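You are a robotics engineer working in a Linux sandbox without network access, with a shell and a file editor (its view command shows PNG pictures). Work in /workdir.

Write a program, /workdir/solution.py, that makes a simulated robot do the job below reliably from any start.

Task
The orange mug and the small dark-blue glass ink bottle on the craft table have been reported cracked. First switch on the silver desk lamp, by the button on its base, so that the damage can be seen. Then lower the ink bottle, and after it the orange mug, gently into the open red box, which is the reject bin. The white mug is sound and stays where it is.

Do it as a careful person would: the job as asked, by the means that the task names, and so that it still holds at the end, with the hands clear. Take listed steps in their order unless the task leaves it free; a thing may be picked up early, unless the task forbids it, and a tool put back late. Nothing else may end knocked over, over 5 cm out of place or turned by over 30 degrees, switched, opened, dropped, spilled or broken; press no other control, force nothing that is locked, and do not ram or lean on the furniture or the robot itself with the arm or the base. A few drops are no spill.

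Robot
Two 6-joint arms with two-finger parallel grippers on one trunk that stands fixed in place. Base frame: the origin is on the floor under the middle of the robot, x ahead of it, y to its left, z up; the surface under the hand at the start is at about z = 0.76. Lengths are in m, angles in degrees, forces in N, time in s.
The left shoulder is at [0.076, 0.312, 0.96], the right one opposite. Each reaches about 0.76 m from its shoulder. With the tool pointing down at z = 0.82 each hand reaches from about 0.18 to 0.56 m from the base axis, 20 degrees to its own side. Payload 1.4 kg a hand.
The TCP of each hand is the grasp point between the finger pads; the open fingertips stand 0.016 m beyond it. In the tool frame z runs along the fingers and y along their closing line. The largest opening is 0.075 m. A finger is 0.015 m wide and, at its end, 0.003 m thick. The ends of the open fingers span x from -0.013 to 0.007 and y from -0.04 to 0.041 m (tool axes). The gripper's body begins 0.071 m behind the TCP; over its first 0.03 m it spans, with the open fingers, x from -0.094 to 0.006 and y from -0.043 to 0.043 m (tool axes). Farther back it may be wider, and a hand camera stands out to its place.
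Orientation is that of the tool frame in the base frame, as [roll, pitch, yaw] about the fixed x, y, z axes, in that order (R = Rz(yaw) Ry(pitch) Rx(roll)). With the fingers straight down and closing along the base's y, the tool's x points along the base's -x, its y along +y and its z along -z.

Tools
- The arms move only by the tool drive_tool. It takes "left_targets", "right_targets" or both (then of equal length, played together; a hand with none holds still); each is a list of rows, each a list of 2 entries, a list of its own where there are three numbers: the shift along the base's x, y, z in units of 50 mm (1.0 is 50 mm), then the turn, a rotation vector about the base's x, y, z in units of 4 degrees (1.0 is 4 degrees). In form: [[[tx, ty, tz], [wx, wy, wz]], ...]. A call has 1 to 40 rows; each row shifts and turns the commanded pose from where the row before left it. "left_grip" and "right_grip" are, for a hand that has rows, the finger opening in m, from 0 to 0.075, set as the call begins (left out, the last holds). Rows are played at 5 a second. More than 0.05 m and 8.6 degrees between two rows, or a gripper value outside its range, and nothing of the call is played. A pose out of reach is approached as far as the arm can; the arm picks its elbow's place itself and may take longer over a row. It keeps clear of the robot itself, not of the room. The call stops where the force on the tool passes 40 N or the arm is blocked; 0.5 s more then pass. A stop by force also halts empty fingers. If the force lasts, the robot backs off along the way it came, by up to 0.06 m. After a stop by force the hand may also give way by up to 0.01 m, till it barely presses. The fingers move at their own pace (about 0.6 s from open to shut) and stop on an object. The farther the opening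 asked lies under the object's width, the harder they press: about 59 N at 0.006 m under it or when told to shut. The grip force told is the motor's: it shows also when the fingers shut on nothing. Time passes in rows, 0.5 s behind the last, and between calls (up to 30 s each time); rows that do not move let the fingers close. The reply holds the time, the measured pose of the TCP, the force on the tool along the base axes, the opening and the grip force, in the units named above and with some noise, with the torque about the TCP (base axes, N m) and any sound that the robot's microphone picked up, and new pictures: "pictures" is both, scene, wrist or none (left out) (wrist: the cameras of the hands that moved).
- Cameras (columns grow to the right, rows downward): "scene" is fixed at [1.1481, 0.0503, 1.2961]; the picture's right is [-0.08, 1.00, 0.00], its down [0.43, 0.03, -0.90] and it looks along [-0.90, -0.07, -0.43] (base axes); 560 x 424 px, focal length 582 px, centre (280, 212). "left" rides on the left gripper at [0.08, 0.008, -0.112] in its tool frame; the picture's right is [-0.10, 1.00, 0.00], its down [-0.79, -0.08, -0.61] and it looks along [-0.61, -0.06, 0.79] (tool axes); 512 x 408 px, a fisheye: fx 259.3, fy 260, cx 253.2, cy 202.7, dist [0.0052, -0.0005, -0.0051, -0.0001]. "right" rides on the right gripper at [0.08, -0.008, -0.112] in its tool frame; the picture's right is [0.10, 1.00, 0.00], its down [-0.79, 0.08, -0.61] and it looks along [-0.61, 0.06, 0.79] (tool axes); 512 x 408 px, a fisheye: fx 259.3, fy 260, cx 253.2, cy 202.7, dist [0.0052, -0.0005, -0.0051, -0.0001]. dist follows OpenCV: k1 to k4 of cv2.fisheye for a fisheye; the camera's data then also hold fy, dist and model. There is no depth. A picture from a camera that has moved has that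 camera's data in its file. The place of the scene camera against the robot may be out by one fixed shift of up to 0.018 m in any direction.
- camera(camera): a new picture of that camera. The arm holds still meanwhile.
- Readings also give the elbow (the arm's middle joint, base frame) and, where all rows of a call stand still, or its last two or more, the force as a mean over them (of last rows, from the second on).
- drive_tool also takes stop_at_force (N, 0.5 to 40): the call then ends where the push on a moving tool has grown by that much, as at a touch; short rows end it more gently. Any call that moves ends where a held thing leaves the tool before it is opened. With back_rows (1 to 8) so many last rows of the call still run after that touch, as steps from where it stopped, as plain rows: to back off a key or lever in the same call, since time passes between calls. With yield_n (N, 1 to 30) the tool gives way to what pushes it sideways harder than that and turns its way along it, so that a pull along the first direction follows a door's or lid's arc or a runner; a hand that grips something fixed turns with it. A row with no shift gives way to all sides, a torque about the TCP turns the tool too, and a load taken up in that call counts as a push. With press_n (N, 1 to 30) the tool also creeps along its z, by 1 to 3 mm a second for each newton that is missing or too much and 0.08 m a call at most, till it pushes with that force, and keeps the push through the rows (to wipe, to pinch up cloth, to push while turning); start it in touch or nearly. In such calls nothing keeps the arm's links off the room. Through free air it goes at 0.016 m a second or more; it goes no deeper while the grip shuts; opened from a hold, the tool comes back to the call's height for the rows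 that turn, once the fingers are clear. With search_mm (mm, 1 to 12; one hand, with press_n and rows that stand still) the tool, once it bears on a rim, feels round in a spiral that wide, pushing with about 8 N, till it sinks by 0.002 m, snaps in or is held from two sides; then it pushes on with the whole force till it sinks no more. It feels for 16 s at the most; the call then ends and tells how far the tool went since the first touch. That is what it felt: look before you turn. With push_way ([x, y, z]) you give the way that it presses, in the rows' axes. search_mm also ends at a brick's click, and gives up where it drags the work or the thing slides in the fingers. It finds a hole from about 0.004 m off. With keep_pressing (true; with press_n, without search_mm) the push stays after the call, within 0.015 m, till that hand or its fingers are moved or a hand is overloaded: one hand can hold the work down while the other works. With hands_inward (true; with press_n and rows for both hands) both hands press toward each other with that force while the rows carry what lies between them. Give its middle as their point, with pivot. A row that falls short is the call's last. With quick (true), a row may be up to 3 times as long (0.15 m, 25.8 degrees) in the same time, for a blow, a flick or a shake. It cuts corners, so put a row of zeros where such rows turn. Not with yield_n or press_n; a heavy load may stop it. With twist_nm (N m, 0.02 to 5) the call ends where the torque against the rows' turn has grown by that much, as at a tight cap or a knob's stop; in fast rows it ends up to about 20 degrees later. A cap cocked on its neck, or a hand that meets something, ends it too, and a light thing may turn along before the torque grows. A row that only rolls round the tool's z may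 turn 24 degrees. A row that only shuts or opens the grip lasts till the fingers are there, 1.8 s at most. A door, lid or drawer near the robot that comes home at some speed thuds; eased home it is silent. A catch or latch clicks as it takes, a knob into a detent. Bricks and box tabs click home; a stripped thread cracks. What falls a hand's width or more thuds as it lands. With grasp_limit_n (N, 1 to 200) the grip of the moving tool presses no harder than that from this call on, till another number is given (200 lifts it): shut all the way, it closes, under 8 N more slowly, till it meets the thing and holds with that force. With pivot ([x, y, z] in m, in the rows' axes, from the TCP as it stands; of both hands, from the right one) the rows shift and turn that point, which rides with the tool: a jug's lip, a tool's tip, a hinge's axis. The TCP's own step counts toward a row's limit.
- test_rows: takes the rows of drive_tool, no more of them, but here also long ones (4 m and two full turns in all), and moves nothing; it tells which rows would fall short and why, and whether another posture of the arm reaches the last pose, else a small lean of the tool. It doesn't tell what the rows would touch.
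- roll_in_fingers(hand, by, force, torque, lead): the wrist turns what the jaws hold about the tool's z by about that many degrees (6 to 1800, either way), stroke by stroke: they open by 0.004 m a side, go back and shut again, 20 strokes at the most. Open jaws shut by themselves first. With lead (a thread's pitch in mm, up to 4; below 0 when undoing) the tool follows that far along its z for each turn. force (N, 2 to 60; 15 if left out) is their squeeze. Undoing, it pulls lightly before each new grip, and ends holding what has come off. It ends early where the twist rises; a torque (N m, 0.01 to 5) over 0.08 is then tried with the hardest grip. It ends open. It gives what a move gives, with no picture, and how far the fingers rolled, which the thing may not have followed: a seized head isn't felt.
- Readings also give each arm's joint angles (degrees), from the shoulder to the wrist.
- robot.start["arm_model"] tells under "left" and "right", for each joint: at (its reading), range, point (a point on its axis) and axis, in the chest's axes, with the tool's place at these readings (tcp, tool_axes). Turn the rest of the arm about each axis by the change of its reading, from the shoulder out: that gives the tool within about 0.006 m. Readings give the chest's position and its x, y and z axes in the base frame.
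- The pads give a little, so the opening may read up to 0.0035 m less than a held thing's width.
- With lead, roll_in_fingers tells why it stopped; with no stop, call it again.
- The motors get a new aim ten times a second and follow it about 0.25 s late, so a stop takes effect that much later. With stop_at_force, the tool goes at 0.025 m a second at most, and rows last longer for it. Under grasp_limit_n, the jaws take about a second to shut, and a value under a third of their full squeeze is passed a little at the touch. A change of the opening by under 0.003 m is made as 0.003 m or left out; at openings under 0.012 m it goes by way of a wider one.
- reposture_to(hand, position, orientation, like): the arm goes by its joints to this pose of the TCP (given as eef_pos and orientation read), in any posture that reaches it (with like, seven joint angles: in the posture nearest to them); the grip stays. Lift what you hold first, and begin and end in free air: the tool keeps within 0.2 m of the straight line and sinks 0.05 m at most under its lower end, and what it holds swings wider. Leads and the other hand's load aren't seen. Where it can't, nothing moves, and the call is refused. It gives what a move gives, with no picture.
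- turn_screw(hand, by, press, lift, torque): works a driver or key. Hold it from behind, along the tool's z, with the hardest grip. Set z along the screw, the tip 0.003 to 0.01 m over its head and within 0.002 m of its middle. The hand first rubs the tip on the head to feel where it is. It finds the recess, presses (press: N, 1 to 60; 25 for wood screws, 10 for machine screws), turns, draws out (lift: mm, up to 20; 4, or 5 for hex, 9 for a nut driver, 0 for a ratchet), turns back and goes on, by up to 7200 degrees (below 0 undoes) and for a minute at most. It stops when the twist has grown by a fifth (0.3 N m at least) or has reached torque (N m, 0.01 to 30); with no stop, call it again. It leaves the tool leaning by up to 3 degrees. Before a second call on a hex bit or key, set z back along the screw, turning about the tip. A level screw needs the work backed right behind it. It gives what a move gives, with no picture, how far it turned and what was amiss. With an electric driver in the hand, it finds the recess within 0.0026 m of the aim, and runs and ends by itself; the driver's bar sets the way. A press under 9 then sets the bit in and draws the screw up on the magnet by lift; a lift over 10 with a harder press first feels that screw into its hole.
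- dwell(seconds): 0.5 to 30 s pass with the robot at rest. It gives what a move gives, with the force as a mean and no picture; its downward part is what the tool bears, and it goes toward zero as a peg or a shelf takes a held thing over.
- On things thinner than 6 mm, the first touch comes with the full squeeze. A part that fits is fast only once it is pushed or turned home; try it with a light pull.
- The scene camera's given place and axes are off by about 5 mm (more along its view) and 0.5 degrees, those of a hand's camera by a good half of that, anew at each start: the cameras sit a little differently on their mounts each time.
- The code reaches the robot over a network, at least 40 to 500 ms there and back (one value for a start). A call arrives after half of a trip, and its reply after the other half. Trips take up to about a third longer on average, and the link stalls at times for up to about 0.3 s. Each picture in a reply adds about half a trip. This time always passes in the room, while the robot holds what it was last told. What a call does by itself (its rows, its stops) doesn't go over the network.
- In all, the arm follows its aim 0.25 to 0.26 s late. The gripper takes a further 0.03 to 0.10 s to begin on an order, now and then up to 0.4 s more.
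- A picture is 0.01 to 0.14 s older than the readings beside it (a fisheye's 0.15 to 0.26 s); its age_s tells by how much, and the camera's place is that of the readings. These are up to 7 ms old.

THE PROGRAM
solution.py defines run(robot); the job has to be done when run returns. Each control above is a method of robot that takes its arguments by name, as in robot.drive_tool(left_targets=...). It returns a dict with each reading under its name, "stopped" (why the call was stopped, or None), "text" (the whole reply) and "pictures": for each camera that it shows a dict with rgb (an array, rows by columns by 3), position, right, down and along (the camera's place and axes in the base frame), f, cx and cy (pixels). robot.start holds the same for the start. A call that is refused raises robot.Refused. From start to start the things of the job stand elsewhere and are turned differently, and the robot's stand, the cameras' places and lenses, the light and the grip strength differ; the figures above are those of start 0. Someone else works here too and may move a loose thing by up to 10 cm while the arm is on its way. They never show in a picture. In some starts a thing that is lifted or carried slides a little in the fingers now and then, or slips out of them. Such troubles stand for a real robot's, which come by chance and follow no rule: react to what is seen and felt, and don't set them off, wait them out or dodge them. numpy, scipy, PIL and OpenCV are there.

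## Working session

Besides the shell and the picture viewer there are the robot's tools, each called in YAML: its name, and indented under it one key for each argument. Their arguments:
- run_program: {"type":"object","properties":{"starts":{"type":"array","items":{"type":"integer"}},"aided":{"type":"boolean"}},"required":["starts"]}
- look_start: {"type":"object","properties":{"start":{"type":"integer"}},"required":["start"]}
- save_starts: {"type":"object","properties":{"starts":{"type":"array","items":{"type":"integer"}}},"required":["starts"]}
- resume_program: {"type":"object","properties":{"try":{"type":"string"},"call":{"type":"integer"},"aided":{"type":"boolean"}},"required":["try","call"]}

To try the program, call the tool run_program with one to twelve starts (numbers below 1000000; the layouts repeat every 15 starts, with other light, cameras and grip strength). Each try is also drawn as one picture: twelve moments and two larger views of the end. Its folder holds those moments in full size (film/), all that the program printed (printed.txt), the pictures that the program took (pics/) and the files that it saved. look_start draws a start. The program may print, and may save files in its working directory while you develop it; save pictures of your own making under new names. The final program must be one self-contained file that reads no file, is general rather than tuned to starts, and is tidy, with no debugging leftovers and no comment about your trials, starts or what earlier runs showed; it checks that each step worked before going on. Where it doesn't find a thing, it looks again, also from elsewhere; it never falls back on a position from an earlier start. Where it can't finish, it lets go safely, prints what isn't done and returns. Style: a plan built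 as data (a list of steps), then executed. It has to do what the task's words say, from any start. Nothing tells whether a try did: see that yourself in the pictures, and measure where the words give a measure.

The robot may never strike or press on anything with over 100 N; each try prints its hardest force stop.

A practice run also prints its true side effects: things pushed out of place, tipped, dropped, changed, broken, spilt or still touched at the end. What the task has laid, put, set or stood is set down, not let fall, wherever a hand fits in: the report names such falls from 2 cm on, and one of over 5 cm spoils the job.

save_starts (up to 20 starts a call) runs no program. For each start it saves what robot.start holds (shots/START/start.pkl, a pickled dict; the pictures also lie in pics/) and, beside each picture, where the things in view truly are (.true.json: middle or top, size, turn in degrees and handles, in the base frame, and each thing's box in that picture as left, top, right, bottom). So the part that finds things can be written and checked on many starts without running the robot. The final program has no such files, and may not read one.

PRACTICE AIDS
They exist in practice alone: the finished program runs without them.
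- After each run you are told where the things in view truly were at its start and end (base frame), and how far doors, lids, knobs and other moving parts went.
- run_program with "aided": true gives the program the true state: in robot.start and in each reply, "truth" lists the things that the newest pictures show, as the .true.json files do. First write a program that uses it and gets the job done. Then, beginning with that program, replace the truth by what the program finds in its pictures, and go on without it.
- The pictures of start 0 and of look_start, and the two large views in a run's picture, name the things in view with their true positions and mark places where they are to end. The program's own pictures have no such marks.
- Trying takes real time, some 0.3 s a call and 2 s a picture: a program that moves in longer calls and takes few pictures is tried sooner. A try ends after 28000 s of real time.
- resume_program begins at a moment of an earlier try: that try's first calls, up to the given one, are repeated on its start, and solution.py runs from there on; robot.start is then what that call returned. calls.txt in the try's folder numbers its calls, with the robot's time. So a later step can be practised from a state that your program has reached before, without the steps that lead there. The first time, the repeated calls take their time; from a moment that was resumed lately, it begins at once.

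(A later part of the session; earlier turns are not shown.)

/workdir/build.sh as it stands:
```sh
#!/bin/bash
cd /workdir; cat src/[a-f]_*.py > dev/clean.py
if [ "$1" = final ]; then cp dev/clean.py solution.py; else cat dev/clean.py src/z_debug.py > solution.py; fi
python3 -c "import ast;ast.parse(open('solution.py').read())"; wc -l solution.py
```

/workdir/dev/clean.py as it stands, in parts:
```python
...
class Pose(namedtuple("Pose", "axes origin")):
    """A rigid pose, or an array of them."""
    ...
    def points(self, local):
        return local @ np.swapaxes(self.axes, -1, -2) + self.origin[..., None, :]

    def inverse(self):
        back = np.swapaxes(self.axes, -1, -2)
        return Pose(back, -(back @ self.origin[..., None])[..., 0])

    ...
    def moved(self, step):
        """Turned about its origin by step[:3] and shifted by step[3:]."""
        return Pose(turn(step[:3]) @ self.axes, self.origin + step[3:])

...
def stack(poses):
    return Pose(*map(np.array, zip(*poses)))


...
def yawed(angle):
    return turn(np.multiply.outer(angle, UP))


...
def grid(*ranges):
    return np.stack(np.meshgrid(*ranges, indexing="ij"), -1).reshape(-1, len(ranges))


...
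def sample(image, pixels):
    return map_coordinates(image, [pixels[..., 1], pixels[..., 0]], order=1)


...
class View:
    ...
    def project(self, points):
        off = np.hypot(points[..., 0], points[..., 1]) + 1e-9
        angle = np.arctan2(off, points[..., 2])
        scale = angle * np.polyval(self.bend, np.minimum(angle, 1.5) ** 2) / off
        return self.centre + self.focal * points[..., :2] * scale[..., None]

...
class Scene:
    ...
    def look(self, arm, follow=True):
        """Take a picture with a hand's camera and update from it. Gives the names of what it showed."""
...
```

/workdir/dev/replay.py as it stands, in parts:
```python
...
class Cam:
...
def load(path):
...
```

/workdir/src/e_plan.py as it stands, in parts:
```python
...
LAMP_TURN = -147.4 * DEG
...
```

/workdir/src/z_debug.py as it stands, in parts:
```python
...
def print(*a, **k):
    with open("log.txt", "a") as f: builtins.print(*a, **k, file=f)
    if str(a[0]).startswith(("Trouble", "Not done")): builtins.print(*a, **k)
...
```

```bash
cd /workdir; cat src/f_job.py
```

```text
# ---------------------------------------------------------------- the steps

# Places to look from: position, heading and lean.
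LOOKOUTS = {
    "left": [((0.27, 0.25, 0.97), -15, 36), ((0.26, 0.33, 0.97), -30, 36), ((0.27, 0.19, 1.0), 0, 32)],
    "right": [((0.23, -0.19, 1.05), 5, 14), ((0.33, -0.08, 1.03), 15, 25), ((0.26, -0.07, 1.05), 30, 15),
              ((0.38, -0.24, 1.03), 35, 28), ((0.33, -0.26, 1.04), -10, 20), ((0.42, -0.12, 1.04), 15, 22)],
}
ABOVE_THINGS = TABLE + 0.15


class Job:
    def __init__(self, robot):
        self.left, self.right = Arm(robot, "left"), Arm(robot, "right")
        self.scene = Scene()
        self.taken_from = None

    def travel(self, arm, goal, at=None, **options):
        for pose in choose_route(self.scene, arm, goal, at):
            stop = arm.move(pose, 0.018 if arm.held else 0.028, **options)
            if stop and stop != OUT_OF_REACH:
                raise Trouble(f"the {arm.side} hand was stopped on its way: {stop}")

    def rise(self, arm, height=ABOVE_THINGS):
        """Straight up clear of the things, and toward the shoulder where the reach is short."""
        for _ in range(4):
            left = height - arm.pose.origin[2]
            if left < 0.012:
                return
            back = -yawed(arm.outward(arm.pose.origin))[:, 0]
            shifts = min(left, 0.05) * UP + np.outer(np.arange(0, 0.06, 0.005), back)
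            poses = Pose(np.repeat(arm.pose.axes[None], len(shifts), 0), arm.pose.origin + shifts)
            slack = clearance(self.scene, arm, poses, arm.gap)[1]
            straight = np.argmax(slack > min(0.008, slack.max() - 0.001))
            if straight == 0 and left > 0.05:
                top = arm.pose.shifted(left * UP)
                if clearance(self.scene, arm, Pose(top.axes[None], top.origin[None]), arm.gap)[1][0] > 0.008:
                    arm.move(top)
                    continue
            arm.move(poses.pick(straight))

    def descend(self, arm, goal):
        """Go down to a pose in short stages, so that anything in the way is met softly."""
        start = arm.pose
        step = start.step_to(goal)
        count = int(abs(step[5]) / 0.032) + 1
        for k in range(count):
            stage = start.moved(step * (k + 1) / count)
            if arm.move(stage) or arm.pose.origin[2] > stage.origin[2] + 0.011:
                raise Trouble(f"something is in the way of the {arm.side} hand")

    def lookout(self, arm, number):
        position, heading, lean = LOOKOUTS[arm.side][number]
        self.rise(arm)
        self.travel(arm, Pose(tool_axes(heading * DEG, lean * DEG), np.array(position)))
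        return self.scene.look(arm)

    def seek(self, names):
        """Look from one place after another until these things have been seen."""
        for arm, missing in ((self.right, set(names) - {"lamp"}), (self.left, set(names) & {"lamp"})):
            for number in range(len(LOOKOUTS[arm.side])):
                if missing:
                    missing -= self.lookout(arm, number)
            if missing:
                raise Trouble("cannot find the " + " or the ".join(sorted(missing)))

    def survey(self):
        uncalibrated = [arm for arm in (self.left, self.right) if not arm.calibrate_mount()]
        seen = set()
        for arm, number in ((self.right, 0), (self.right, 1), (self.left, 0)):
            seen |= self.lookout(arm, number)
            if arm in uncalibrated and arm.calibrate_mount():
                uncalibrated.remove(arm)
        self.seek(set(SHAPES) - seen)

    def home_in(self, arm, name, choose, stages, gap):
        """Come near the pose that choose() gives, through stages of (up, back, tolerance), looking
        and choosing anew at each, and beginning again if the thing has moved."""
        (goal, room), stage = choose(), 0
        for _ in range(len(stages) + 6):
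            if room < -0.02:
                raise Trouble(f"the hand cannot get at the {name}")
            up, back, tolerance = stages[stage]
            offset = up * UP - back * yawed(arm.outward(goal.origin))[:, 0]
            if arm.distance(goal.shifted(offset)) > 0.08 or stage == 0:
                self.travel(arm, goal.shifted(offset), grip=gap)
            elif arm.settle(goal.shifted(offset), 0.004):
                self.rise(arm)
                stage = 0
                continue
            if name not in self.scene.look(arm):
                raise Trouble(f"the {name} is not where it was")
            old, (goal, room) = goal, choose()
            change = np.linalg.norm(old.step_to(goal) * [0.05, 0.05, 0.05, 1, 1, 1])
            if change > 0.025 and stage:
                self.rise(arm, goal.origin[2] + stages[0][0])
                goal, room, stage = old, 0, 0
            elif change < tolerance:
                stage += 1
                if stage == len(stages):
                    if room < 0.001:
                        raise Trouble(f"there is no room for the hand at the {name}")
                    return goal
        raise Trouble(f"the hand does not come to rest over the {name}")

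    def lamp_glow(self, arm):
        """How much brighter and warmer the table is toward the lamp's head than beside its foot."""
        view, reading = arm.view()
        into = (reading.moved(arm.error) @ arm.mount).inverse()
        lamp = self.scene.pose("lamp") @ Pose(yawed(LAMP_TURN), np.zeros(3))
        levels = []
        for low, high in ((0.05, 0.13), (-0.09, -0.01)):
            spots = grid(np.arange(-0.18, 0.18, 0.005), np.arange(low, high, 0.005), [0])
            spots = lamp.points(spots[np.linalg.norm(spots, axis=1) > 0.105])
            pixels = view.project(into.points(spots[spots[:, 0] < lamp.origin[0] + 0.02]))
            pixels = pixels[sample((~view.blind).astype(np.float32), pixels) > 0.99]
            red, blue = (np.log(sample(view.rgb[..., c], pixels) + 1) for c in (0, 2))
            if len(pixels) < 20:
                raise Trouble("cannot see the table by the lamp")
            levels.append(np.median((2 * red - blue)[red >= np.median(red)]))
        return levels[0] - levels[1]

    def press(self, goal, hardest):
        """Set the fingertip on the button and push harder until it clicks; true if it did."""
        arm = self.left
        arm.sounds.clear()
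        arm.settle(goal.shifted(0.008 * UP), 0.003)
        sag = arm.sag
        arm.move(goal, 0.004)
        arm.sag = sag
        for force in (2, 2, 4, 8, 13, 19, 26, 34):
            if arm.sounds or force > hardest:
                break
            arm.push(FINGERTIP, force)
            print("      tip", ((arm.pose.point(FINGERTIP) - goal.point(FINGERTIP)) * 1000).round(1))
            if np.linalg.norm((arm.pose.point(FINGERTIP) - goal.point(FINGERTIP))[:2]) > 0.012:
                break
        arm.push(FINGERTIP, 0)
        return any("click" in sound for sound in arm.sounds)

    def switch_on_lamp(self):
        arm, scene = self.left, self.scene
        self.rise(arm)
        for hardest in (13, 26, 34):
            goal = self.home_in(arm, "lamp", lambda: choose_press(scene, arm),
                                [(0.12, 0.1, 0.025), (0.06, 0.02, 0.01), (0.025, 0.0, 0.003)], 0.0)
            over = arm.pose
            before = self.lamp_glow(arm)
            clicked = self.press(goal, hardest)
            arm.move(over)
            after = self.lamp_glow(arm)
            print("glow", before, after, clicked)
            if after - before > (0.03 if clicked else 0.12):
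                return
        raise Trouble("the lamp stays dark")

    def park_left(self):
        arm = self.left
        self.rise(arm)
        position = arm.pivots[0] * [1, 1, 0] + [0.2, 0.1, 0.98]
        self.travel(arm, Pose(tool_axes(15 * DEG, 20 * DEG), position))

    def take(self, name):
        arm, scene, grip = self.right, self.scene, GRIPS[name]
        stages = [(grip.hover + 0.045, 0.04, 0.025), (grip.hover, 0.0, 0.005)]
        goal = self.home_in(arm, name, lambda: choose_grasp(scene, arm, name), stages, grip.opening)
        relative = scene.pose(name).origin - goal.origin
        self.descend(arm, goal)
        for _ in range(4):
            arm.settle(goal, 0.004)
            if name not in scene.look(arm):
                raise Trouble(f"the {name} is not between the fingers")
            goal = Pose(goal.axes, scene.pose(name).origin - relative)
            off = goal.origin - arm.pose.origin
            if np.linalg.norm(off) < 0.005:
                break
            if np.linalg.norm(off[:2]) > 0.012:
                raise Trouble(f"the {name} has moved")
        else:
            raise Trouble(f"the fingers do not get round the {name}")
        arm.grip(0.0, grasp_limit_n=grip.force)
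        if not grip.least_gap < arm.gap < grip.most_gap:
            arm.grip(grip.opening)
            raise Trouble(f"the fingers did not close on the {name}")
        self.taken_from = arm.pose
        arm.load(name, arm.pose.inverse() @ scene.pose(name))
        scene.known.discard(name)
        scene.loosen(arm.side, [0.5 * DEG] * 3 + [0.003] * 3)
        self.rise(arm, arm.pose.origin[2] + BOX_HEIGHT + 0.03)
        if name not in scene.look(arm):
            print("hold not seen")

    def foot_height(self):
        """How far the load's lowest point is above the table."""
        arm = self.right
        return (arm.pose @ arm.hold).points(load_balls(arm.held)[:, :3])[:, 2].min() - TABLE

    def set_down(self, level):
        """Lower the load until it is felt to stand at this height, then let go and rise."""
        arm = self.right
        arm.move(arm.pose.shifted((level - self.foot_height()) * UP), 0.004)
        laden, arm.sag = arm.sag, arm.bare_sag
        for _ in range(4):
            if arm.push(arm.hold.origin, 2.5) < 0.003:
                break
        if self.foot_height() > level + 0.012:
            arm.sag = laden
            raise Trouble(f"something is in the way of the {arm.held}")
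        arm.push(arm.hold.origin, 0)
        name, gap, pose = arm.held, release_gap(arm), arm.pose @ arm.hold
        arm.unload()
        arm.grip(gap)
        self.scene.restart(name, np.r_[pose.origin[:2], bearing(pose.axes[:, 0])], 0.01)
        self.rise(arm)

    def lower_into_box(self):
        arm, scene = self.right, self.scene
        stages = [(BOX_HEIGHT + 0.04, 0.03, 0.025), (BOX_HEIGHT + 0.015, 0.0, 0.005)]
        goal = self.home_in(arm, "box", lambda: choose_spot(scene, arm), stages, None)
        box = scene.pose("box")
        self.descend(arm, goal.shifted(0.018 * UP))
        arm.settle(goal.shifted(0.018 * UP), 0.005)
        if "box" in scene.look(arm, follow=False) and np.linalg.norm(scene.pose("box").origin - box.origin) > 0.012:
            raise Trouble("the box has moved")
        self.set_down(BOX_WALL)

    def inspect_box(self, *names):
        """Look into the box from above; true if these things are seen in it."""
        arm, scene = self.right, self.scene
        missing = set(names)
        for turned, back in ((0, 0.05), (40, 0.03), (-40, 0.03), (0, 0.1)):
            middle = scene.pose("box").origin
            heading = arm.outward(middle)
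            position = middle + 0.22 * UP - back * yawed(heading)[:, 0]
            self.rise(arm)
            self.travel(arm, Pose(tool_axes(heading + turned * DEG, 14 * DEG), position), grip=OPEN)
            missing -= scene.look(arm)
            if not missing:
                return all(scene.in_box(name) for name in names)
        return False

    def put_in_box(self, name):
        if not self.scene.in_box(name):
            if self.right.held != name:
                self.take(name)
            self.lower_into_box()
        if not self.inspect_box(name):
            raise Trouble(f"the {name} is not seen in the box")

    def clear_hands(self):
        self.lookout(self.right, 0)

    def recover(self, names):
        """After trouble: get clear and look at the things anew."""
        for arm in (self.left, self.right):
            self.rise(arm, ABOVE_THINGS + 0.05 * bool(arm.held))
        self.seek(set(names) - {self.right.held})

    def let_go(self):
        arm = self.right
        if arm.held:
            self.travel(arm, self.taken_from.shifted(0.1 * UP))
            arm.move(self.taken_from.shifted(0.02 * UP))
            self.set_down(self.foot_height() - 0.02)


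Step = namedtuple("Step", "task action arguments needs")
PLAN = [
    Step("find the things on the table", Job.survey, (), ()),
    Step("switch on the desk lamp", Job.switch_on_lamp, (), ("lamp",)),
    Step("take the left hand clear", Job.park_left, (), ()),
    Step("lower the ink bottle into the red box", Job.put_in_box, ("bottle",), ("bottle", "box")),
    Step("lower the orange mug into the red box", Job.put_in_box, ("mug",), ("mug", "box")),
    Step("take the right hand clear", Job.clear_hands, (), ()),
]
TRIES = 5


def run(robot):
    job = Job(robot)
    for number, step in enumerate(PLAN):
        for attempt in range(TRIES):
            try:
                if attempt:
                    job.recover(step.needs)
                step.action(job, *step.arguments)
                print("Done:", step.task)
                break
            except (Trouble, robot.Refused) as trouble:
                print(f"Trouble ({step.task}): {trouble}")
        else:
            job.let_go()
            print("Not done:", "; ".join(s.task for s in PLAN[number:]))
            return
```

```bash
cd /workdir; cat runs/013_start111/log.txt | cut -c1-220 | head -70; ls runs/013_start111 runs/013_start111/pics runs/013_start111/film; cat runs/013_start111/printed.txt | tail -30
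```

```text
#3 t=2.2 r move<travel<lookout at [ 0.23  -0.19   1.049] off [ 0.   0.2 -0.9] gap 0.075 F [0.7, 0.8, 1.3] q3 101 sag [0. 0. 0.]  
#4   LOOK r err [ 1.3 -3.8  0. ] [-1. -1.  5.] bottle(7,-13,0) box(5,-15,-0) mug(6,-15,0) 0.2s
#5 t=4.9 r move<travel<lookout at [ 0.33  -0.079  1.029] off [ 0.2  1.5 -1.2] gap 0.075 F [-2.4, -3.3, -1.6] q3 84 sag [ 0.1 -0.2  0.2]  
#6   LOOK r err [ 1.2 -3.6  0.1] [-2. -1.  5.] bottle(6,-13,-0) box(5,-14,-0) mug(6,-14,0) 0.2s
#7 t=7.9 l move<travel<lookout at [0.269 0.249 0.97 ] off [-1.3 -0.7  0.2] gap 0.075 F [1.1, 1.6, 1.4] q3 137 sag [0. 0. 0.]  
#8   LOOK l err [-1.3 -0.1  1.9] [ 1. -3. -2.] bottle(4,-8,0) box(3,-10,-0) lamp(4,-6,0) mug(5,-9,0) 0.2s
Done: find the things on the table
      plan [0.451 0.125 0.8  ] heading -33 lean 40 room 20 0.0s
#9 t=10.4 l move<travel<home_in at [0.36  0.164 0.918] off [ 0.2 -1.5 -1.4] gap 0.0 F [-3.4, 2.2, -1.4] q3 134 sag [ 0.3 -0.1 -0. ]  
#10   LOOK l err [-1.   0.3  1.9] [ 1. -3. -3.] bottle(4,-8,0) box(3,-10,-0) lamp(5,-6,0) mug(5,-9,0) 0.2s
      plan [0.451 0.125 0.8  ] heading -33 lean 40 room 20 0.0s
#11 t=12.7 l move<travel<home_in at [0.434 0.135 0.86 ] off [ 1.   1.8 -0.2] gap 0.0 F [-2.8, 2.6, -0.3] q3 125 sag [ 0.1 -0.1  0.1]  
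#12   LOOK l err [-0.9  0.4  2. ] [ 2. -4. -2.] bottle(4,-8,0) box(3,-10,-0) lamp(5,-6,0) mug(5,-9,0) 0.2s
      plan [0.451 0.125 0.8  ] heading -33 lean 40 room 20 0.0s
#13 t=15.1 l move<settle<home_in at [0.452 0.127 0.825] off [ 0.5  1.9 -0.1] gap 0.0 F [-3.5, 2.6, 0.9] q3 123 sag [ 0.1 -0.  -0. ]  
#14   LOOK l err [-0.8  0.4  2. ] [ 3. -4. -1.] bottle(4,-8,0) lamp(5,-6,0) mug(5,-9,0) 0.2s
      plan [0.451 0.125 0.8  ] heading -33 lean 40 room 20 0.0s
#16 t=17.1 l move<settle<press at [0.45  0.125 0.806] off [-1.5  0.8 -2. ] gap 0.0 F [0.9, -0.3, 1.6] q3 125 sag [ 0.1  0.1 -0.2]  
#17 t=18.6 l move<press<switch_on_lamp at [0.451 0.125 0.8  ] off [-0.1  0.5  0.1] gap 0.0 F [0.1, 0.9, 3.0] q3 125 sag [ 0.   0.  -0.2]  
#18 t=20.2 l push<press<switch_on_lamp at [0.451 0.126 0.799]  gap 0.0 F [-1.0, -0.6, 3.3] q3 126 sag [ 0.   0.  -0.2]   heard: click
      tip [-0.2  1.8 -1. ]
#19 t=22.0 l push<press<switch_on_lamp at [0.452 0.127 0.8  ]  gap 0.0 F [-0.3, -0.5, 1.6] q3 126 sag [ 0.   0.  -0.2]  
#20 t=23.8 l move<switch_on_lamp<run at [0.453 0.127 0.824] off [ 1.1  0.7 -1. ] gap 0.0 F [-0.4, -0.2, -1.7] q3 123 sag [ 0.   0.  -0.2]  
glow 0.140244 0.14141464 True
      plan [0.451 0.125 0.8  ] heading -33 lean 40 room 20 0.0s
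#22 t=26.1 l move<travel<home_in at [0.359 0.168 0.918] off [-1.4  2.1 -1.7] gap 0.0 F [3.2, -1.3, 0.6] q3 135 sag [-0.  -0.  -0.1]  
#23   LOOK l err [-0.9  0.5  1.7] [ 1. -4. -2.] bottle(4,-8,0) box(3,-10,-0) lamp(5,-6,0) mug(5,-9,0) 0.2s
      plan [0.452 0.124 0.8  ] heading -33 lean 40 room 20 0.0s
#24 t=28.3 l move<travel<home_in at [0.433 0.132 0.86 ] off [ 0.1 -0.4  0.2] gap 0.0 F [-3.7, 2.3, 0.5] q3 125 sag [ 0.1 -0.2  0. ]  
#25   LOOK l err [-0.9  0.4  1.7] [ 2. -4. -1.] bottle(4,-9,-0) box(2,-10,-0) lamp(5,-7,0) mug(5,-10,0) 0.2s
      plan [0.452 0.124 0.8  ] heading -33 lean 40 room 20 0.0s
#26 t=30.8 l move<settle<home_in at [0.453 0.124 0.825] off [0.7 0.3 0.2] gap 0.0 F [-4.3, 1.6, 1.1] q3 123 sag [ 0.1 -0.3  0.1]  
#27   LOOK l err [-0.8  0.4  1.7] [ 3. -4. -1.] bottle(4,-9,0) lamp(5,-7,-0) mug(5,-10,0) 0.2s
      plan [0.452 0.124 0.8  ] heading -33 lean 40 room 20 0.0s
#29 t=32.8 l move<settle<press at [0.451 0.125 0.807] off [-1.   0.8 -1.2] gap 0.0 F [0.0, -0.4, 1.9] q3 125 sag [ 0.1 -0.3  0.3]  
#30 t=34.4 l move<press<switch_on_lamp at [0.451 0.122 0.8  ] off [-0.9 -1.7  0.4] gap 0.0 F [-0.6, 1.1, 3.1] q3 125 sag [ 0.1 -0.4  0.2]   heard: click
#31 t=35.5 l push<press<switch_on_lamp at [0.451 0.123 0.801]  gap 0.0 F [-1.6, 1.1, 0.6] q3 125 sag [ 0.1 -0.4  0.2]  
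#32 t=37.3 l move<switch_on_lamp<run at [0.455 0.125 0.826] off [1.7 0.5 0.2] gap 0.0 F [1.4, 0.5, -3.1] q3 123 sag [ 0.1 -0.4  0.2]  
glow 0.2976961 0.15024233 True
      plan [0.452 0.124 0.8  ] heading -33 lean 40 room 20 0.0s
#34 t=39.6 l move<travel<home_in at [0.36  0.166 0.92 ] off [-0.2  1.3 -0.3] gap 0.0 F [3.2, -1.7, 0.6] q3 135 sag [ 0.  -0.2  0.1]  
#35   LOOK l err [-0.9  0.4  1.4] [ 2. -5. -2.] bottle(4,-9,0) box(2,-10,-0) lamp(5,-7,-0) mug(5,-10,0) 0.2s
      plan [0.452 0.124 0.8  ] heading -33 lean 40 room 20 0.0s
#36 t=41.8 l move<travel<home_in at [0.434 0.132 0.859] off [ 0.   0.1 -0.8] gap 0.0 F [-3.0, 1.6, 0.4] q3 125 sag [ 0.  -0.2  0. ]  
#37   LOOK l err [-0.9  0.4  1.5] [ 3. -4. -2.] bottle(4,-9,0) box(1,-11,-1) lamp(5,-8,-0) mug(5,-11,0) 0.2s
      plan [0.452 0.124 0.8  ] heading -33 lean 40 room 20 0.0s
#38 t=44.1 l move<settle<home_in at [0.454 0.123 0.824] off [ 1.6 -0.9 -0.3] gap 0.0 F [-2.1, 1.8, 0.7] q3 123 sag [-0.  -0.2  0. ]  
#39   LOOK l err [-0.8  0.3  1.5] [ 4. -5. -2.] bottle(4,-9,0) lamp(5,-8,-0) mug(5,-11,0) 0.2s
      plan [0.452 0.124 0.8  ] heading -33 lean 40 room 20 0.0s
#41 t=46.0 l move<settle<press at [0.451 0.125 0.808] off [-1.1  1.2 -0.2] gap 0.0 F [0.3, -0.4, 2.8] q3 125 sag [-0.1 -0.1  0. ]  
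#42 t=47.6 l move<press<switch_on_lamp at [0.452 0.124 0.8  ] off [-0.5  0.7  0.2] gap 0.0 F [0.1, 0.9, 2.5] q3 125 sag [-0.1 -0.1 -0.1]  
#43 t=49.2 l push<press<switch_on_lamp at [0.451 0.125 0.799]  gap 0.0 F [0.1, -0.5, 2.8] q3 125 sag [-0.1 -0.1 -0.1]  
      tip [-1.   1.2 -0.8]
#44 t=50.4 l push<press<switch_on_lamp at [0.451 0.125 0.799]  gap 0.0 F [0.6, -0.3, 4.1] q3 126 sag [-0.1 -0.1 -0.1]   heard: click
      tip [-1.   1.3 -1.1]
#45 t=51.9 l push<press<switch_on_lamp at [0.452 0.124 0.799]  gap 0.0 F [-0.5, -0.4, 1.6] q3 126 sag [-0.1 -0.1 -0.1]  
#46 t=53.7 l move<switch_on_lamp<run at [0.455 0.122 0.824] off [ 1.1  0.3 -0.3] gap 0.0 F [-0.2, 1.5, -2.5] q3 123 sag [-0.1 -0.1 -0.1]  
glow 0.15761805 0.041401863 True
Trouble (switch on the desk lamp): the lamp stays dark
#48 t=56.8 l move<rise<recover at [0.455 0.122 0.91 ] off [-0.7 -0.8 -0. ] gap 0.0 F [-0.8, -0.7, -3.3] q3 114 sag [-0.1 -0.1  0. ]  
#49 t=59.8 l move<travel<lookout at [0.27  0.251 0.971] off [0.1 1.  0.9] gap 0.0 F [1.8, -1.6, 2.4] q3 137 sag [-0.1 -0.1 -0. ]  
#50   LOOK l err [-1.2  0.   1.3] [ 3. -5. -1.] bottle(4,-9,-0) box(1,-11,-0) lamp(5,-8,-0) mug(5,-11,0) 0.2s
      plan [0.452 0.123 0.8  ] heading -33 lean 40 room 20 0.0s
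#51 t=62.2 l move<travel<home_in at [0.362 0.164 0.919] off [ 1.  -0.9 -0.6] gap 0.0 F [-2.4, 0.4, -0.6] q3 134 sag [ 0.  -0.1  0. ]  
#52   LOOK l err [-1.   0.3  1.4] [ 3. -4. -3.] bottle(4,-9,0) box(1,-11,-1) lamp(5,-8,-0) mug(5,-11,0) 0.2s
      plan [0.452 0.123 0.8  ] heading -33 lean 40 room 20 0.0s
#53 t=64.4 l move<travel<home_in at [0.435 0.13  0.86 ] off [ 0.7 -1.5 -0.2] gap 0.0 F [-3.7, 1.7, 0.8] q3 125 sag [-0.  -0.1  0.1]  
#54   LOOK l err [-0.9  0.3  1.4] [ 3. -4. -2.] bottle(3,-9,-0) box(1,-11,-1) lamp(5,-8,-0) mug(5,-11,0) 0.2s
      plan [0.452 0.123 0.8  ] heading -33 lean 40 room 20 0.0s
#55 t=66.9 l move<settle<home_in at [0.451 0.123 0.825] off [-1.2  0.  -0.1] gap 0.0 F [-4.3, 0.8, 0.5] q3 124 sag [-0.1 -0.1  0.2]  
runs/013_start111:
calls.txt
film
film.png
log.txt
look004.pkl
look006.pkl
look008.pkl
look010.pkl
look012.pkl
look014.pkl
look023.pkl
look025.pkl
look027.pkl
look035.pkl
look037.pkl
look039.pkl
look050.pkl
look052.pkl
look054.pkl
look056.pkl
look067.pkl
look069.pkl
look072.pkl
look075.pkl
look077.pkl
look079.pkl
look083.pkl
look092.pkl
look094.pkl
look096.pkl
look099.pkl
look104.pkl
look106.pkl
look109.pkl
look113.pkl
look122.pkl
look124.pkl
pics
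printed.txt
solution.py

runs/013_start111/film:
00_0s.png
01_20s.png
02_31s.png
03_49s.png
04_69s.png
05_82s.png
06_103s.png
07_116s.png
08_127s.png
09_151s.png
10_164s.png
11_176s.png

runs/013_start111/pics:
000_left.json
000_left.png
000_right.json
000_right.png
000_scene.json
000_scene.png
001_left.json
001_left.png
002_right.json
002_right.png
004_right.json
004_right.png
006_right.json
006_right.png
009_left.json
009_left.png
011_left.json
011_left.png
013_left.json
013_left.png
016_left.json
016_left.png
017_left.json
017_left.png
024_left.json
024_left.png
027_left.json
027_left.png
029_left.json
029_left.png
031_left.json
031_left.png
032_left.json
032_left.png
039_left.json
039_left.png
041_left.json
041_left.png
043_left.json
043_left.png
046_left.json
046_left.png
047_left.json
047_left.png
055_left.json
055_left.png
059_left.json
059_left.png
062_left.json
062_left.png
064_left.json
064_left.png
066_left.json
066_left.png
067_left.json
067_left.png
075_left.json
075_left.png
080_right.json
080_right.png
082_right.json
082_right.png
086_right.json
086_right.png
090_right.json
090_right.png
093_right.json
093_right.png
095_right.json
095_right.png
100_right.json
100_right.png
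105_scene.json
105_scene.png
107_scene.json
107_scene.png
110_right.json
110_right.png
113_right.json
113_right.png
115_right.json
115_right.png
119_right.json
119_right.png
125_right.json
125_right.png
127_right.json
127_right.png
131_right.json
131_right.png
135_right.json
135_right.png
140_scene.json
140_scene.png
142_scene.json
142_scene.png
145_right.json
145_right.png
148_right.json
148_right.png
Trouble (switch on the desk lamp): the lamp stays dark
```

```bash
cd /workdir; cat dev/sheet.py dev/replay.py dev/brief.py dev/t_glow.py dev/t_lamp.py; ls dev
```

```text
import cv2,sys,numpy as np
# sheet.py cols scale files...
cols=int(sys.argv[1]); sc=float(sys.argv[2]); ims=[]
for f in sys.argv[3:]:
    im=cv2.imread(f); im=cv2.resize(im,(int(512*sc),int(408*sc)),interpolation=cv2.INTER_AREA)
    cv2.putText(im,'/'.join(f.split('/')[-3::2]).replace('.png',''),(3,14),0,0.45,(0,255,255),1); ims.append(im)
while len(ims)%cols: ims.append(ims[0]*0)
cv2.imwrite('dev/g.png',np.vstack([np.hstack(ims[i:i+cols]) for i in range(0,len(ims),cols)]))
import sys, pickle, glob, copy, os, numpy as np, cv2
sys.path.insert(0, '/workdir/dev')
from clean import *
import clean
class Cam:
    def __init__(s, pic, side): s.p = {'pictures': {side: pic}}
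    def camera(s, camera): return s.p
def load(path):
    d = pickle.load(open(path, 'rb')); run = os.path.dirname(path)
    files = [f for f in sorted(glob.glob(run + '/pics/*.png')) if not os.path.basename(f).startswith('000_')]
    f = files[d['cam'] - 1]; assert d['arm']['side'] in f, (f, path)
    pic = dict(d['pic'], rgb=cv2.imread(f)[..., ::-1].copy())
    sc = Scene(); sc.__dict__.update(d['scene'])
    arm = Arm.__new__(Arm); arm.__dict__.update({a: Pose(*b) if isinstance(b, tuple) and len(b) == 2 else b for a, b in d['arm'].items()})
    arm.robot = Cam(pic, arm.side)
    return sc, arm, d
def errors(sc, seen, P, arm):
    out = {}
    for n in sorted(seen):
        if n != arm.held and n in P:
            e = sc.place(n) - P[n][:3]; per = {"box": np.pi / 2, "bottle": 1e-9}.get(n, 2 * np.pi)
            out[n] = (round(e[0] * 1000), round(e[1] * 1000), round(((e[2] + per / 2) % per - per / 2) / DEG))
        else: out[n] = 'held' if n == arm.held else '?'
    return out
def overlay(sc, arm, view, reading, seen):
    im = view.rgb.astype(np.uint8)[..., ::-1].copy(); cam = reading.moved(arm.error) @ arm.mount
    for n in SHAPES:
        if n == arm.held: pose = arm.mount.inverse() @ arm.hold
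        elif n in sc.known: pose = cam.inverse() @ sc.pose(n)
        else: continue
        for o in view.paint(SHAPES[n], pose)[1]:
            for p in view.project(o)[::2]: cv2.circle(im, tuple(np.round(np.clip(p, -9, 999)).astype(int)), 0, (0, 255, 0) if n in seen else (255, 0, 255), -1)
    m = np.zeros_like(im); m[:] = 200
    for k, c in (('spot', (150, 220, 150)), ('dark', (40, 40, 40)), ('blue', (255, 0, 0)), ('red', (0, 0, 220)), ('orange', (0, 165, 255))):
        if k in view.masks: m[view.masks[k] > 0.5] = c
    m[view.blind] = m[view.blind] // 2 + 100
    return im, m
if __name__ == '__main__':
    tiles = []; masks = '-n' not in sys.argv
    for a in [a for a in sys.argv[1:] if a[0] != '-']:
        r, ks = a.split(':')
        for k in ks.split(','):
            path = glob.glob(f'/workdir/runs/{r}/look{int(k):03d}.pkl')[0]
            sc, arm, d = load(path); seen = sc.look(arm, **d['k']); print(r, k, errors(sc, seen, d['truth'], arm))
            im, m = overlay(sc, arm, *arm.view(), seen); cv2.putText(im, f'{r} {k}', (5, 400), 0, 0.45, (0, 255, 255))
            tiles += [im, m] if masks else [im]
    cols = 4 if masks else 3
    tiles += [tiles[0] * 0] * (-len(tiles) % cols)
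    cv2.imwrite('/workdir/dev/g.png', np.vstack([np.hstack(tiles[i:i + cols]) for i in range(0, len(tiles), cols)]))
import sys, glob, re
for r in sys.argv[1:]:
  for run in sorted(glob.glob(f'/workdir/runs/{r}')):
    print('==', run.split('/')[-1]); last = ''
    for l in open(run + ('/log.txt' if glob.glob(run + '/log.txt') else '/printed.txt')):
        l = l.rstrip()
        if re.search('Trouble|TRULYMOVED [a-z]+ .[^]]*[0-9][0-9]|Not done|stopped|reach|not seen|Error|TILT|left the|thud|crack', l) or ('heard' in l and 'click' not in l): print('  ', last if not l.startswith('#') else '', re.sub(r'err \[.*?\] \[.*?\]|F \[.*?\]|sag \[.*?\]', '', l)[:190])
        if l.startswith('#'): last = l.split()[0]
import sys, re, glob
from replay import *
for run in sorted(sum([glob.glob('/workdir/runs/'+a) for a in sys.argv[1:]], [])):
    clicks=[int(l.split()[0][1:]) for l in open(run+'/printed.txt') if 'heard: click' in l and l.startswith('#')]
    out=[]
    for path in sorted(glob.glob(run+'/look*.pkl')):
        k=int(path[-7:-4]); sc,arm,d=load(path)
        if arm.side!='left' or k>110: continue
        if 'lamp' not in sc.look(arm,**d['k']): continue
        j=Job.__new__(Job); j.scene=sc
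        out.append('%s@%.2f:%.2f'%('ON' if sum(c<=k for c in clicks)%2 else 'off',arm.pose.origin[2],j.lamp_glow(arm)))
    print(run,*out)
import sys
from replay import *
bad=0;n=0
for run in sorted(sum([glob.glob('/workdir/runs/'+a) for a in sys.argv[1:]], [])):
    out=[]
    for path in sorted(glob.glob(run+'/look*.pkl')):
        try: sc,arm,d=load(path)
        except Exception: continue
        if arm.side!='left' or 'lamp' not in d['truth']: continue
        for forget in (0,1):
            sc,arm,d=load(path)
            if forget: sc.known.discard('lamp')
            if forget and arm.pose.origin[2]<0.85: continue
            seen=sc.look(arm,**d['k']); e=errors(sc,seen,d['truth'],arm).get('lamp'); n+=1
            if e is None or max(map(abs,e))>12: out.append((path[-7:-4],forget,round(arm.pose.origin[2],2),e)); bad+=1
    print(run,out)
print(bad,n)
brief.py
calib.py
camerr.py
clean.py
col.py
common.py
dims.py
exp_joint.py
exp_k.py
exp_press.py
exp_sync.py
fake.py
fric.py
g.png
grip_view.py
kin.py
lamp_view.py
m_left_0.png
m_left_1.png
m_left_2.png
m_right_0.png
m_right_1.png
m_right_2.png
m_scene_0.png
m_scene_1.png
m_scene_2.png
mont.py
pj.py
replay.py
seq.py
sheet.py
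stand.py
t1.py
t_first.py
t_glow.py
t_lamp.py
t_met.py
t_plan.py
t_press.py
t_rad.py
t_zoom.py
tab.py
tips.py
```

```bash
cd /workdir; R=runs/013_start111; python3 dev/sheet.py 4 0.8 $R/pics/017_left.png $R/pics/024_left.png $R/pics/032_left.png $R/pics/039_left.png $R/pics/047_left.png $R/pics/055_left.png $R/pics/067_left.png $R/pics/075_left.png $R/pics/009_left.png $R/pics/011_left.png $R/pics/027_left.png $R/pics/041_left.png $R/pics/000_scene.png $R/pics/105_scene.png $R/pics/142_scene.png $R/film/11_176s.png; grep -n "heard\|glow" $R/log.txt | cut -c1-60,130-
```

```text
20:#18 t=20.2 l push<press<switch_on_lamp at [0.451 0.126 0.: click
24:glow 0.140244 0.14141464 True
36:#30 t=34.4 l move<press<switch_on_lamp at [0.451 0.122 0. -0.4  0.2]   heard: click
39:glow 0.2976961 0.15024233 True
54:#44 t=50.4 l push<press<switch_on_lamp at [0.451 0.125 0. click
58:glow 0.15761805 0.041401863 True
75:#60 t=71.9 l push<press<switch_on_lamp at [0.45  0.123 0. click
79:glow 0.069643974 0.15723848 True
```

View /workdir/dev/g.png

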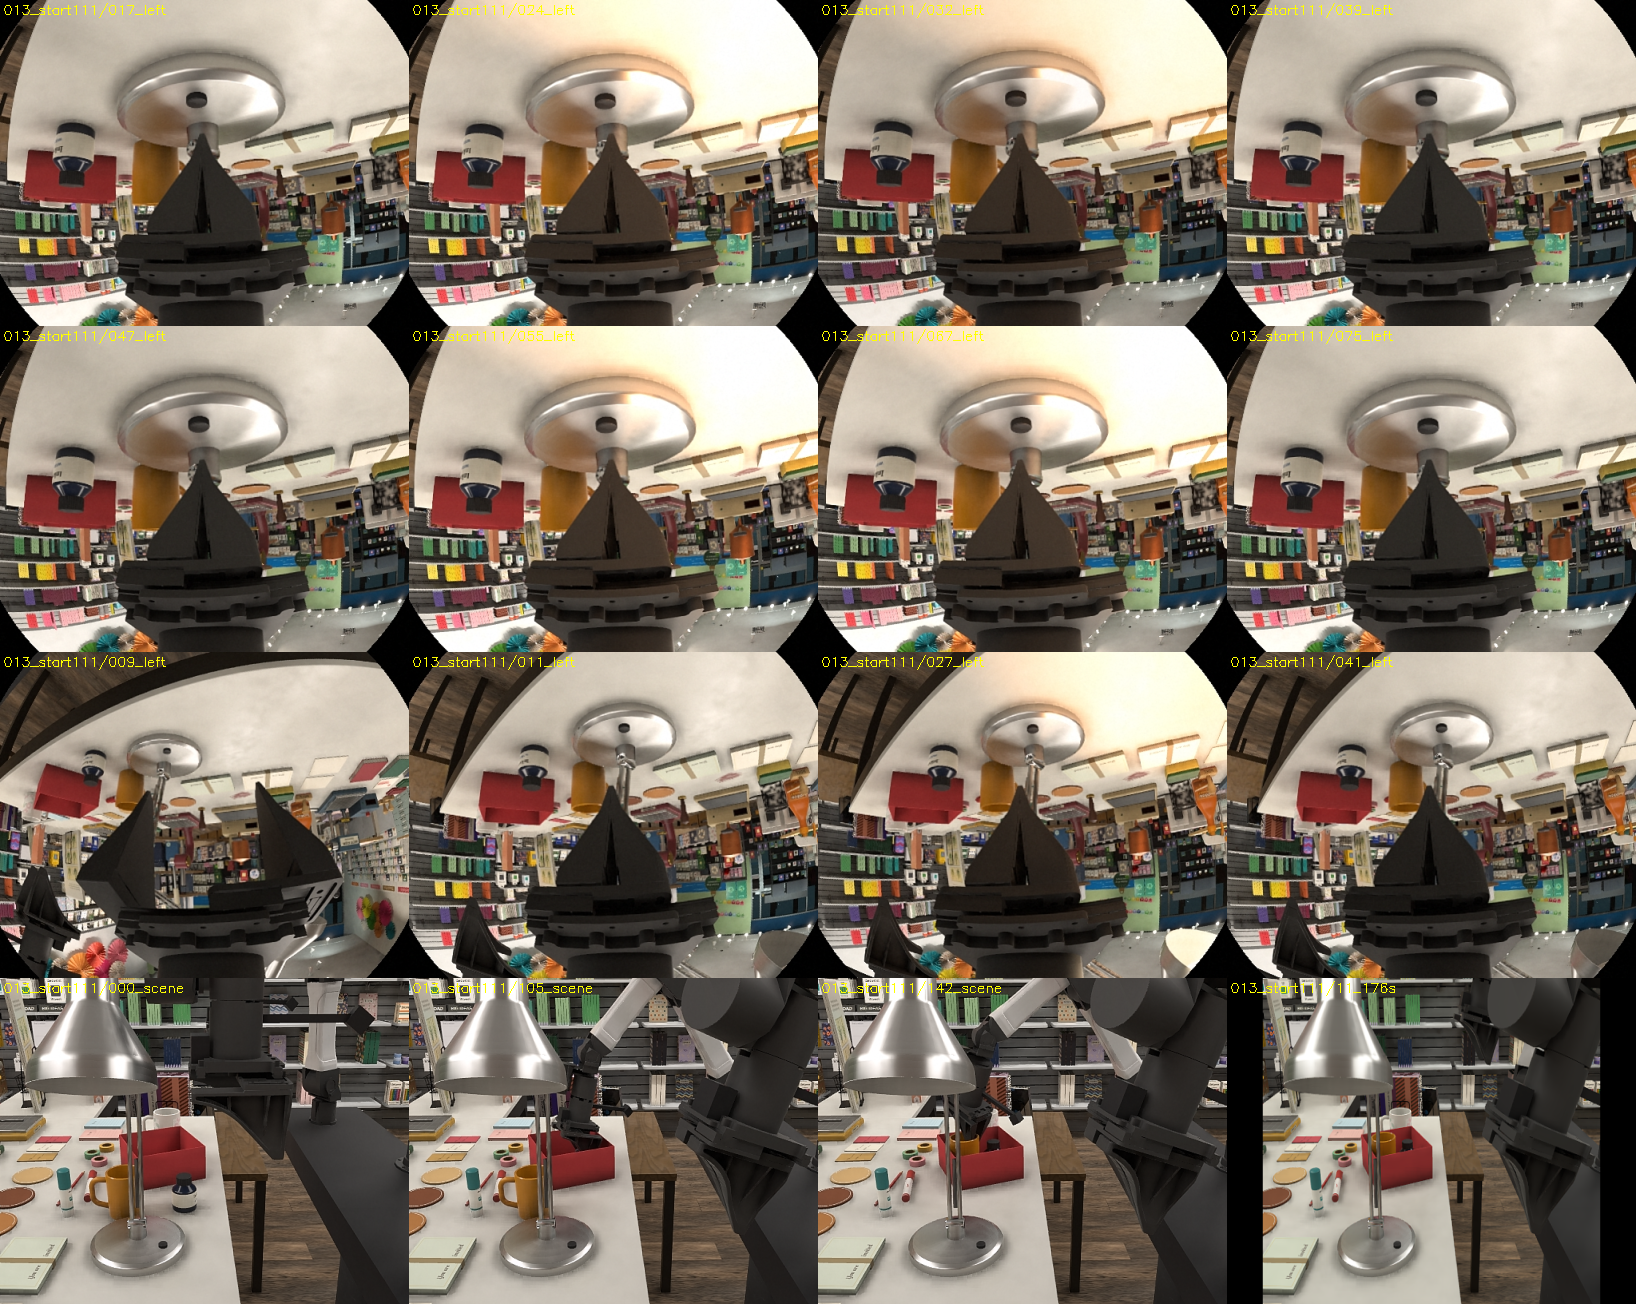

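```bash
cd /workdir; grep -h -o "heard.*" runs/*/log.txt runs/*/printed.txt | sort | uniq -c; head -30 runs/013_start111/calls.txt | cut -c1-160; cat runs/013_start111/pics/024_left.json | head -50 | tr -d '\n ' ; echo; sed -n 1,40p dev/common.py
```

```text
     50 heard: click
1 0.0 s camera
2 0.2 s camera
3 2.2 s drive_tool
4 2.2 s camera
5 4.9 s drive_tool
6 4.9 s camera
7 7.9 s drive_tool
8 7.9 s camera
9 10.4 s drive_tool
10 10.4 s camera
11 12.7 s drive_tool
12 12.7 s camera
13 15.1 s drive_tool
14 15.2 s camera
15 15.5 s camera
16 17.1 s drive_tool
17 18.6 s drive_tool
18 20.2 s drive_tool
19 22.0 s drive_tool
20 23.8 s drive_tool
21 23.8 s camera
22 26.1 s drive_tool
23 26.1 s camera
24 28.3 s drive_tool
25 28.4 s camera
26 30.8 s drive_tool
27 30.9 s camera
28 31.2 s camera
29 32.8 s drive_tool
30 34.4 s drive_tool
{"position":[0.3453,0.2128,0.8616],"right":[0.6294,0.7727,0.0824],"down":[0.1209,-0.2021,0.9719],"along":[0.7677,-0.6017,-0.2206],"f":259.3,"cx":253.2,"cy":202.7,"fy":260.0,"dist":[0.0052,-0.0005,-0.0051,-0.0001],"model":"fisheye","age_s":0.199}
import pickle,json,os,numpy as np,cv2
from scipy.spatial.transform import Rotation as Rot
def load(s): return pickle.load(open(f'/workdir/shots/{s}/start.pkl','rb'))
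def truth(s):
    T={}
    for c in ['scene','left','right']:
        for t in json.load(open(f'/workdir/shots/{s}/pics/000_{c}.true.json'))['things']:
            T.setdefault(t['name'],t)
    return T
def Rof(o): return Rot.from_euler('xyz',o,degrees=True).as_matrix()
def proj(p,P):
    P=np.atleast_2d(P)-np.array(p['position'])
    x,y,z=P@np.array(p['right']),P@np.array(p['down']),P@np.array(p['along'])
    if p.get('model')=='fisheye':
        r=np.hypot(x,y); th=np.arctan2(r,z); k=p['dist']
        td=th*(1+k[0]*th**2+k[1]*th**4+k[2]*th**6+k[3]*th**8)
        return np.c_[p['cx']+p['f']*td*x/r,p['cy']+p['fy']*td*y/r]
    return np.c_[p['cx']+p['f']*x/z,p['cy']+p['f']*y/z]
```

```bash
cd /workdir/dev; ../build.sh; cat > glowdata.py <<'EOF'
import sys, re, glob, json, os
from replay import *
def dataset(pattern):
    """yield run, call, lit, view, table-sampler for every left picture after the lamp is known"""
    for run in sorted(glob.glob('/workdir/runs/'+pattern)):
        logf = run+'/log.txt' if os.path.exists(run+'/log.txt') else run+'/printed.txt'
        clicks=[int(l.split()[0][1:]) for l in open(logf) if 'heard: click' in l and l.startswith('#')]
        cams=[int(l.split()[0]) for l in open(run+'/calls.txt') if l.split()[-1]=='camera']
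        files=[f for f in sorted(glob.glob(run+'/pics/*.png')) if not os.path.basename(f).startswith('000_')]
        if len(cams)!=len(files): print('skip',run,len(cams),len(files)); continue
        sc=arm=None
        for k,f in zip(cams,files):
            if 'left' not in f: continue
            p=f'{run}/look{k:03d}.pkl'; islook=os.path.exists(p)
            if islook:
                try: sc,arm,d=load(p); sc.look(arm,**d['k'])
                except Exception as e: print('bad',p,e); sc=None; continue
            if sc is None or 'lamp' not in sc.known: continue
            pic=json.load(open(f[:-4]+'.json')); pic['rgb']=cv2.imread(f)[...,::-1].copy()
            arm.robot=Cam(pic,'left'); view,reading=arm.view()
            into=(reading.moved(arm.error)@arm.mount).inverse()
            lamp=sc.pose('lamp')@Pose(yawed(LAMP_TURN),np.zeros(3))
            yield os.path.basename(run),k,sum(c<k for c in clicks)%2,islook,view,into@lamp,lamp,reading.origin[2]
if __name__=='__main__':
    import pickle
    out=[]
    xs=np.arange(-0.3,0.3,0.005); ys=np.arange(-0.2,0.4,0.005)
    for run,k,lit,islook,view,pose,lamp,z in dataset('01[0-9]*'):
        g=grid(xs,ys,[0]); px=view.project(pose.points(g))
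        ok=sample((~view.blind).astype(np.float32),px)>0.99
        rgb=np.stack([sample(view.rgb[...,c],px) for c in range(3)],-1)*ok[:,None]
        out.append(dict(run=run,k=k,lit=lit,look=islook,z=z,top=rgb.reshape(len(xs),len(ys),3),lamp=tuple(lamp)))
    pickle.dump(out,open('glow.pkl','wb')); print(len(out), sum(o['lit'] for o in out))
EOF
python3 glowdata.py; cat > t_g2.py <<'EOF'
import pickle,numpy as np,cv2
D=pickle.load(open('glow.pkl','rb'))
tiles=[]
for a,b in zip(D,D[1:]):
    if a['run']==b['run'] and not a['lit'] and b['lit'] and not b['look']:
        t=[]
        for o in (a,b):
            im=o['top'][...,::-1].astype(np.uint8).copy(); t.append(im)
        cv2.putText(t[0],a['run'][2:].replace('_start',':'),(2,10),0,0.35,(0,255,255))
        tiles.append(np.hstack(t))
tiles+=[tiles[0]*0]*(-len(tiles)%6)
cv2.imwrite('g.png',cv2.resize(np.vstack([np.hstack(tiles[i:i+6]) for i in range(0,len(tiles),6)]),None,fx=1.15,fy=1.15))
EOF
python3 t_g2.py
```

```text
1321 solution.py
290 86
```

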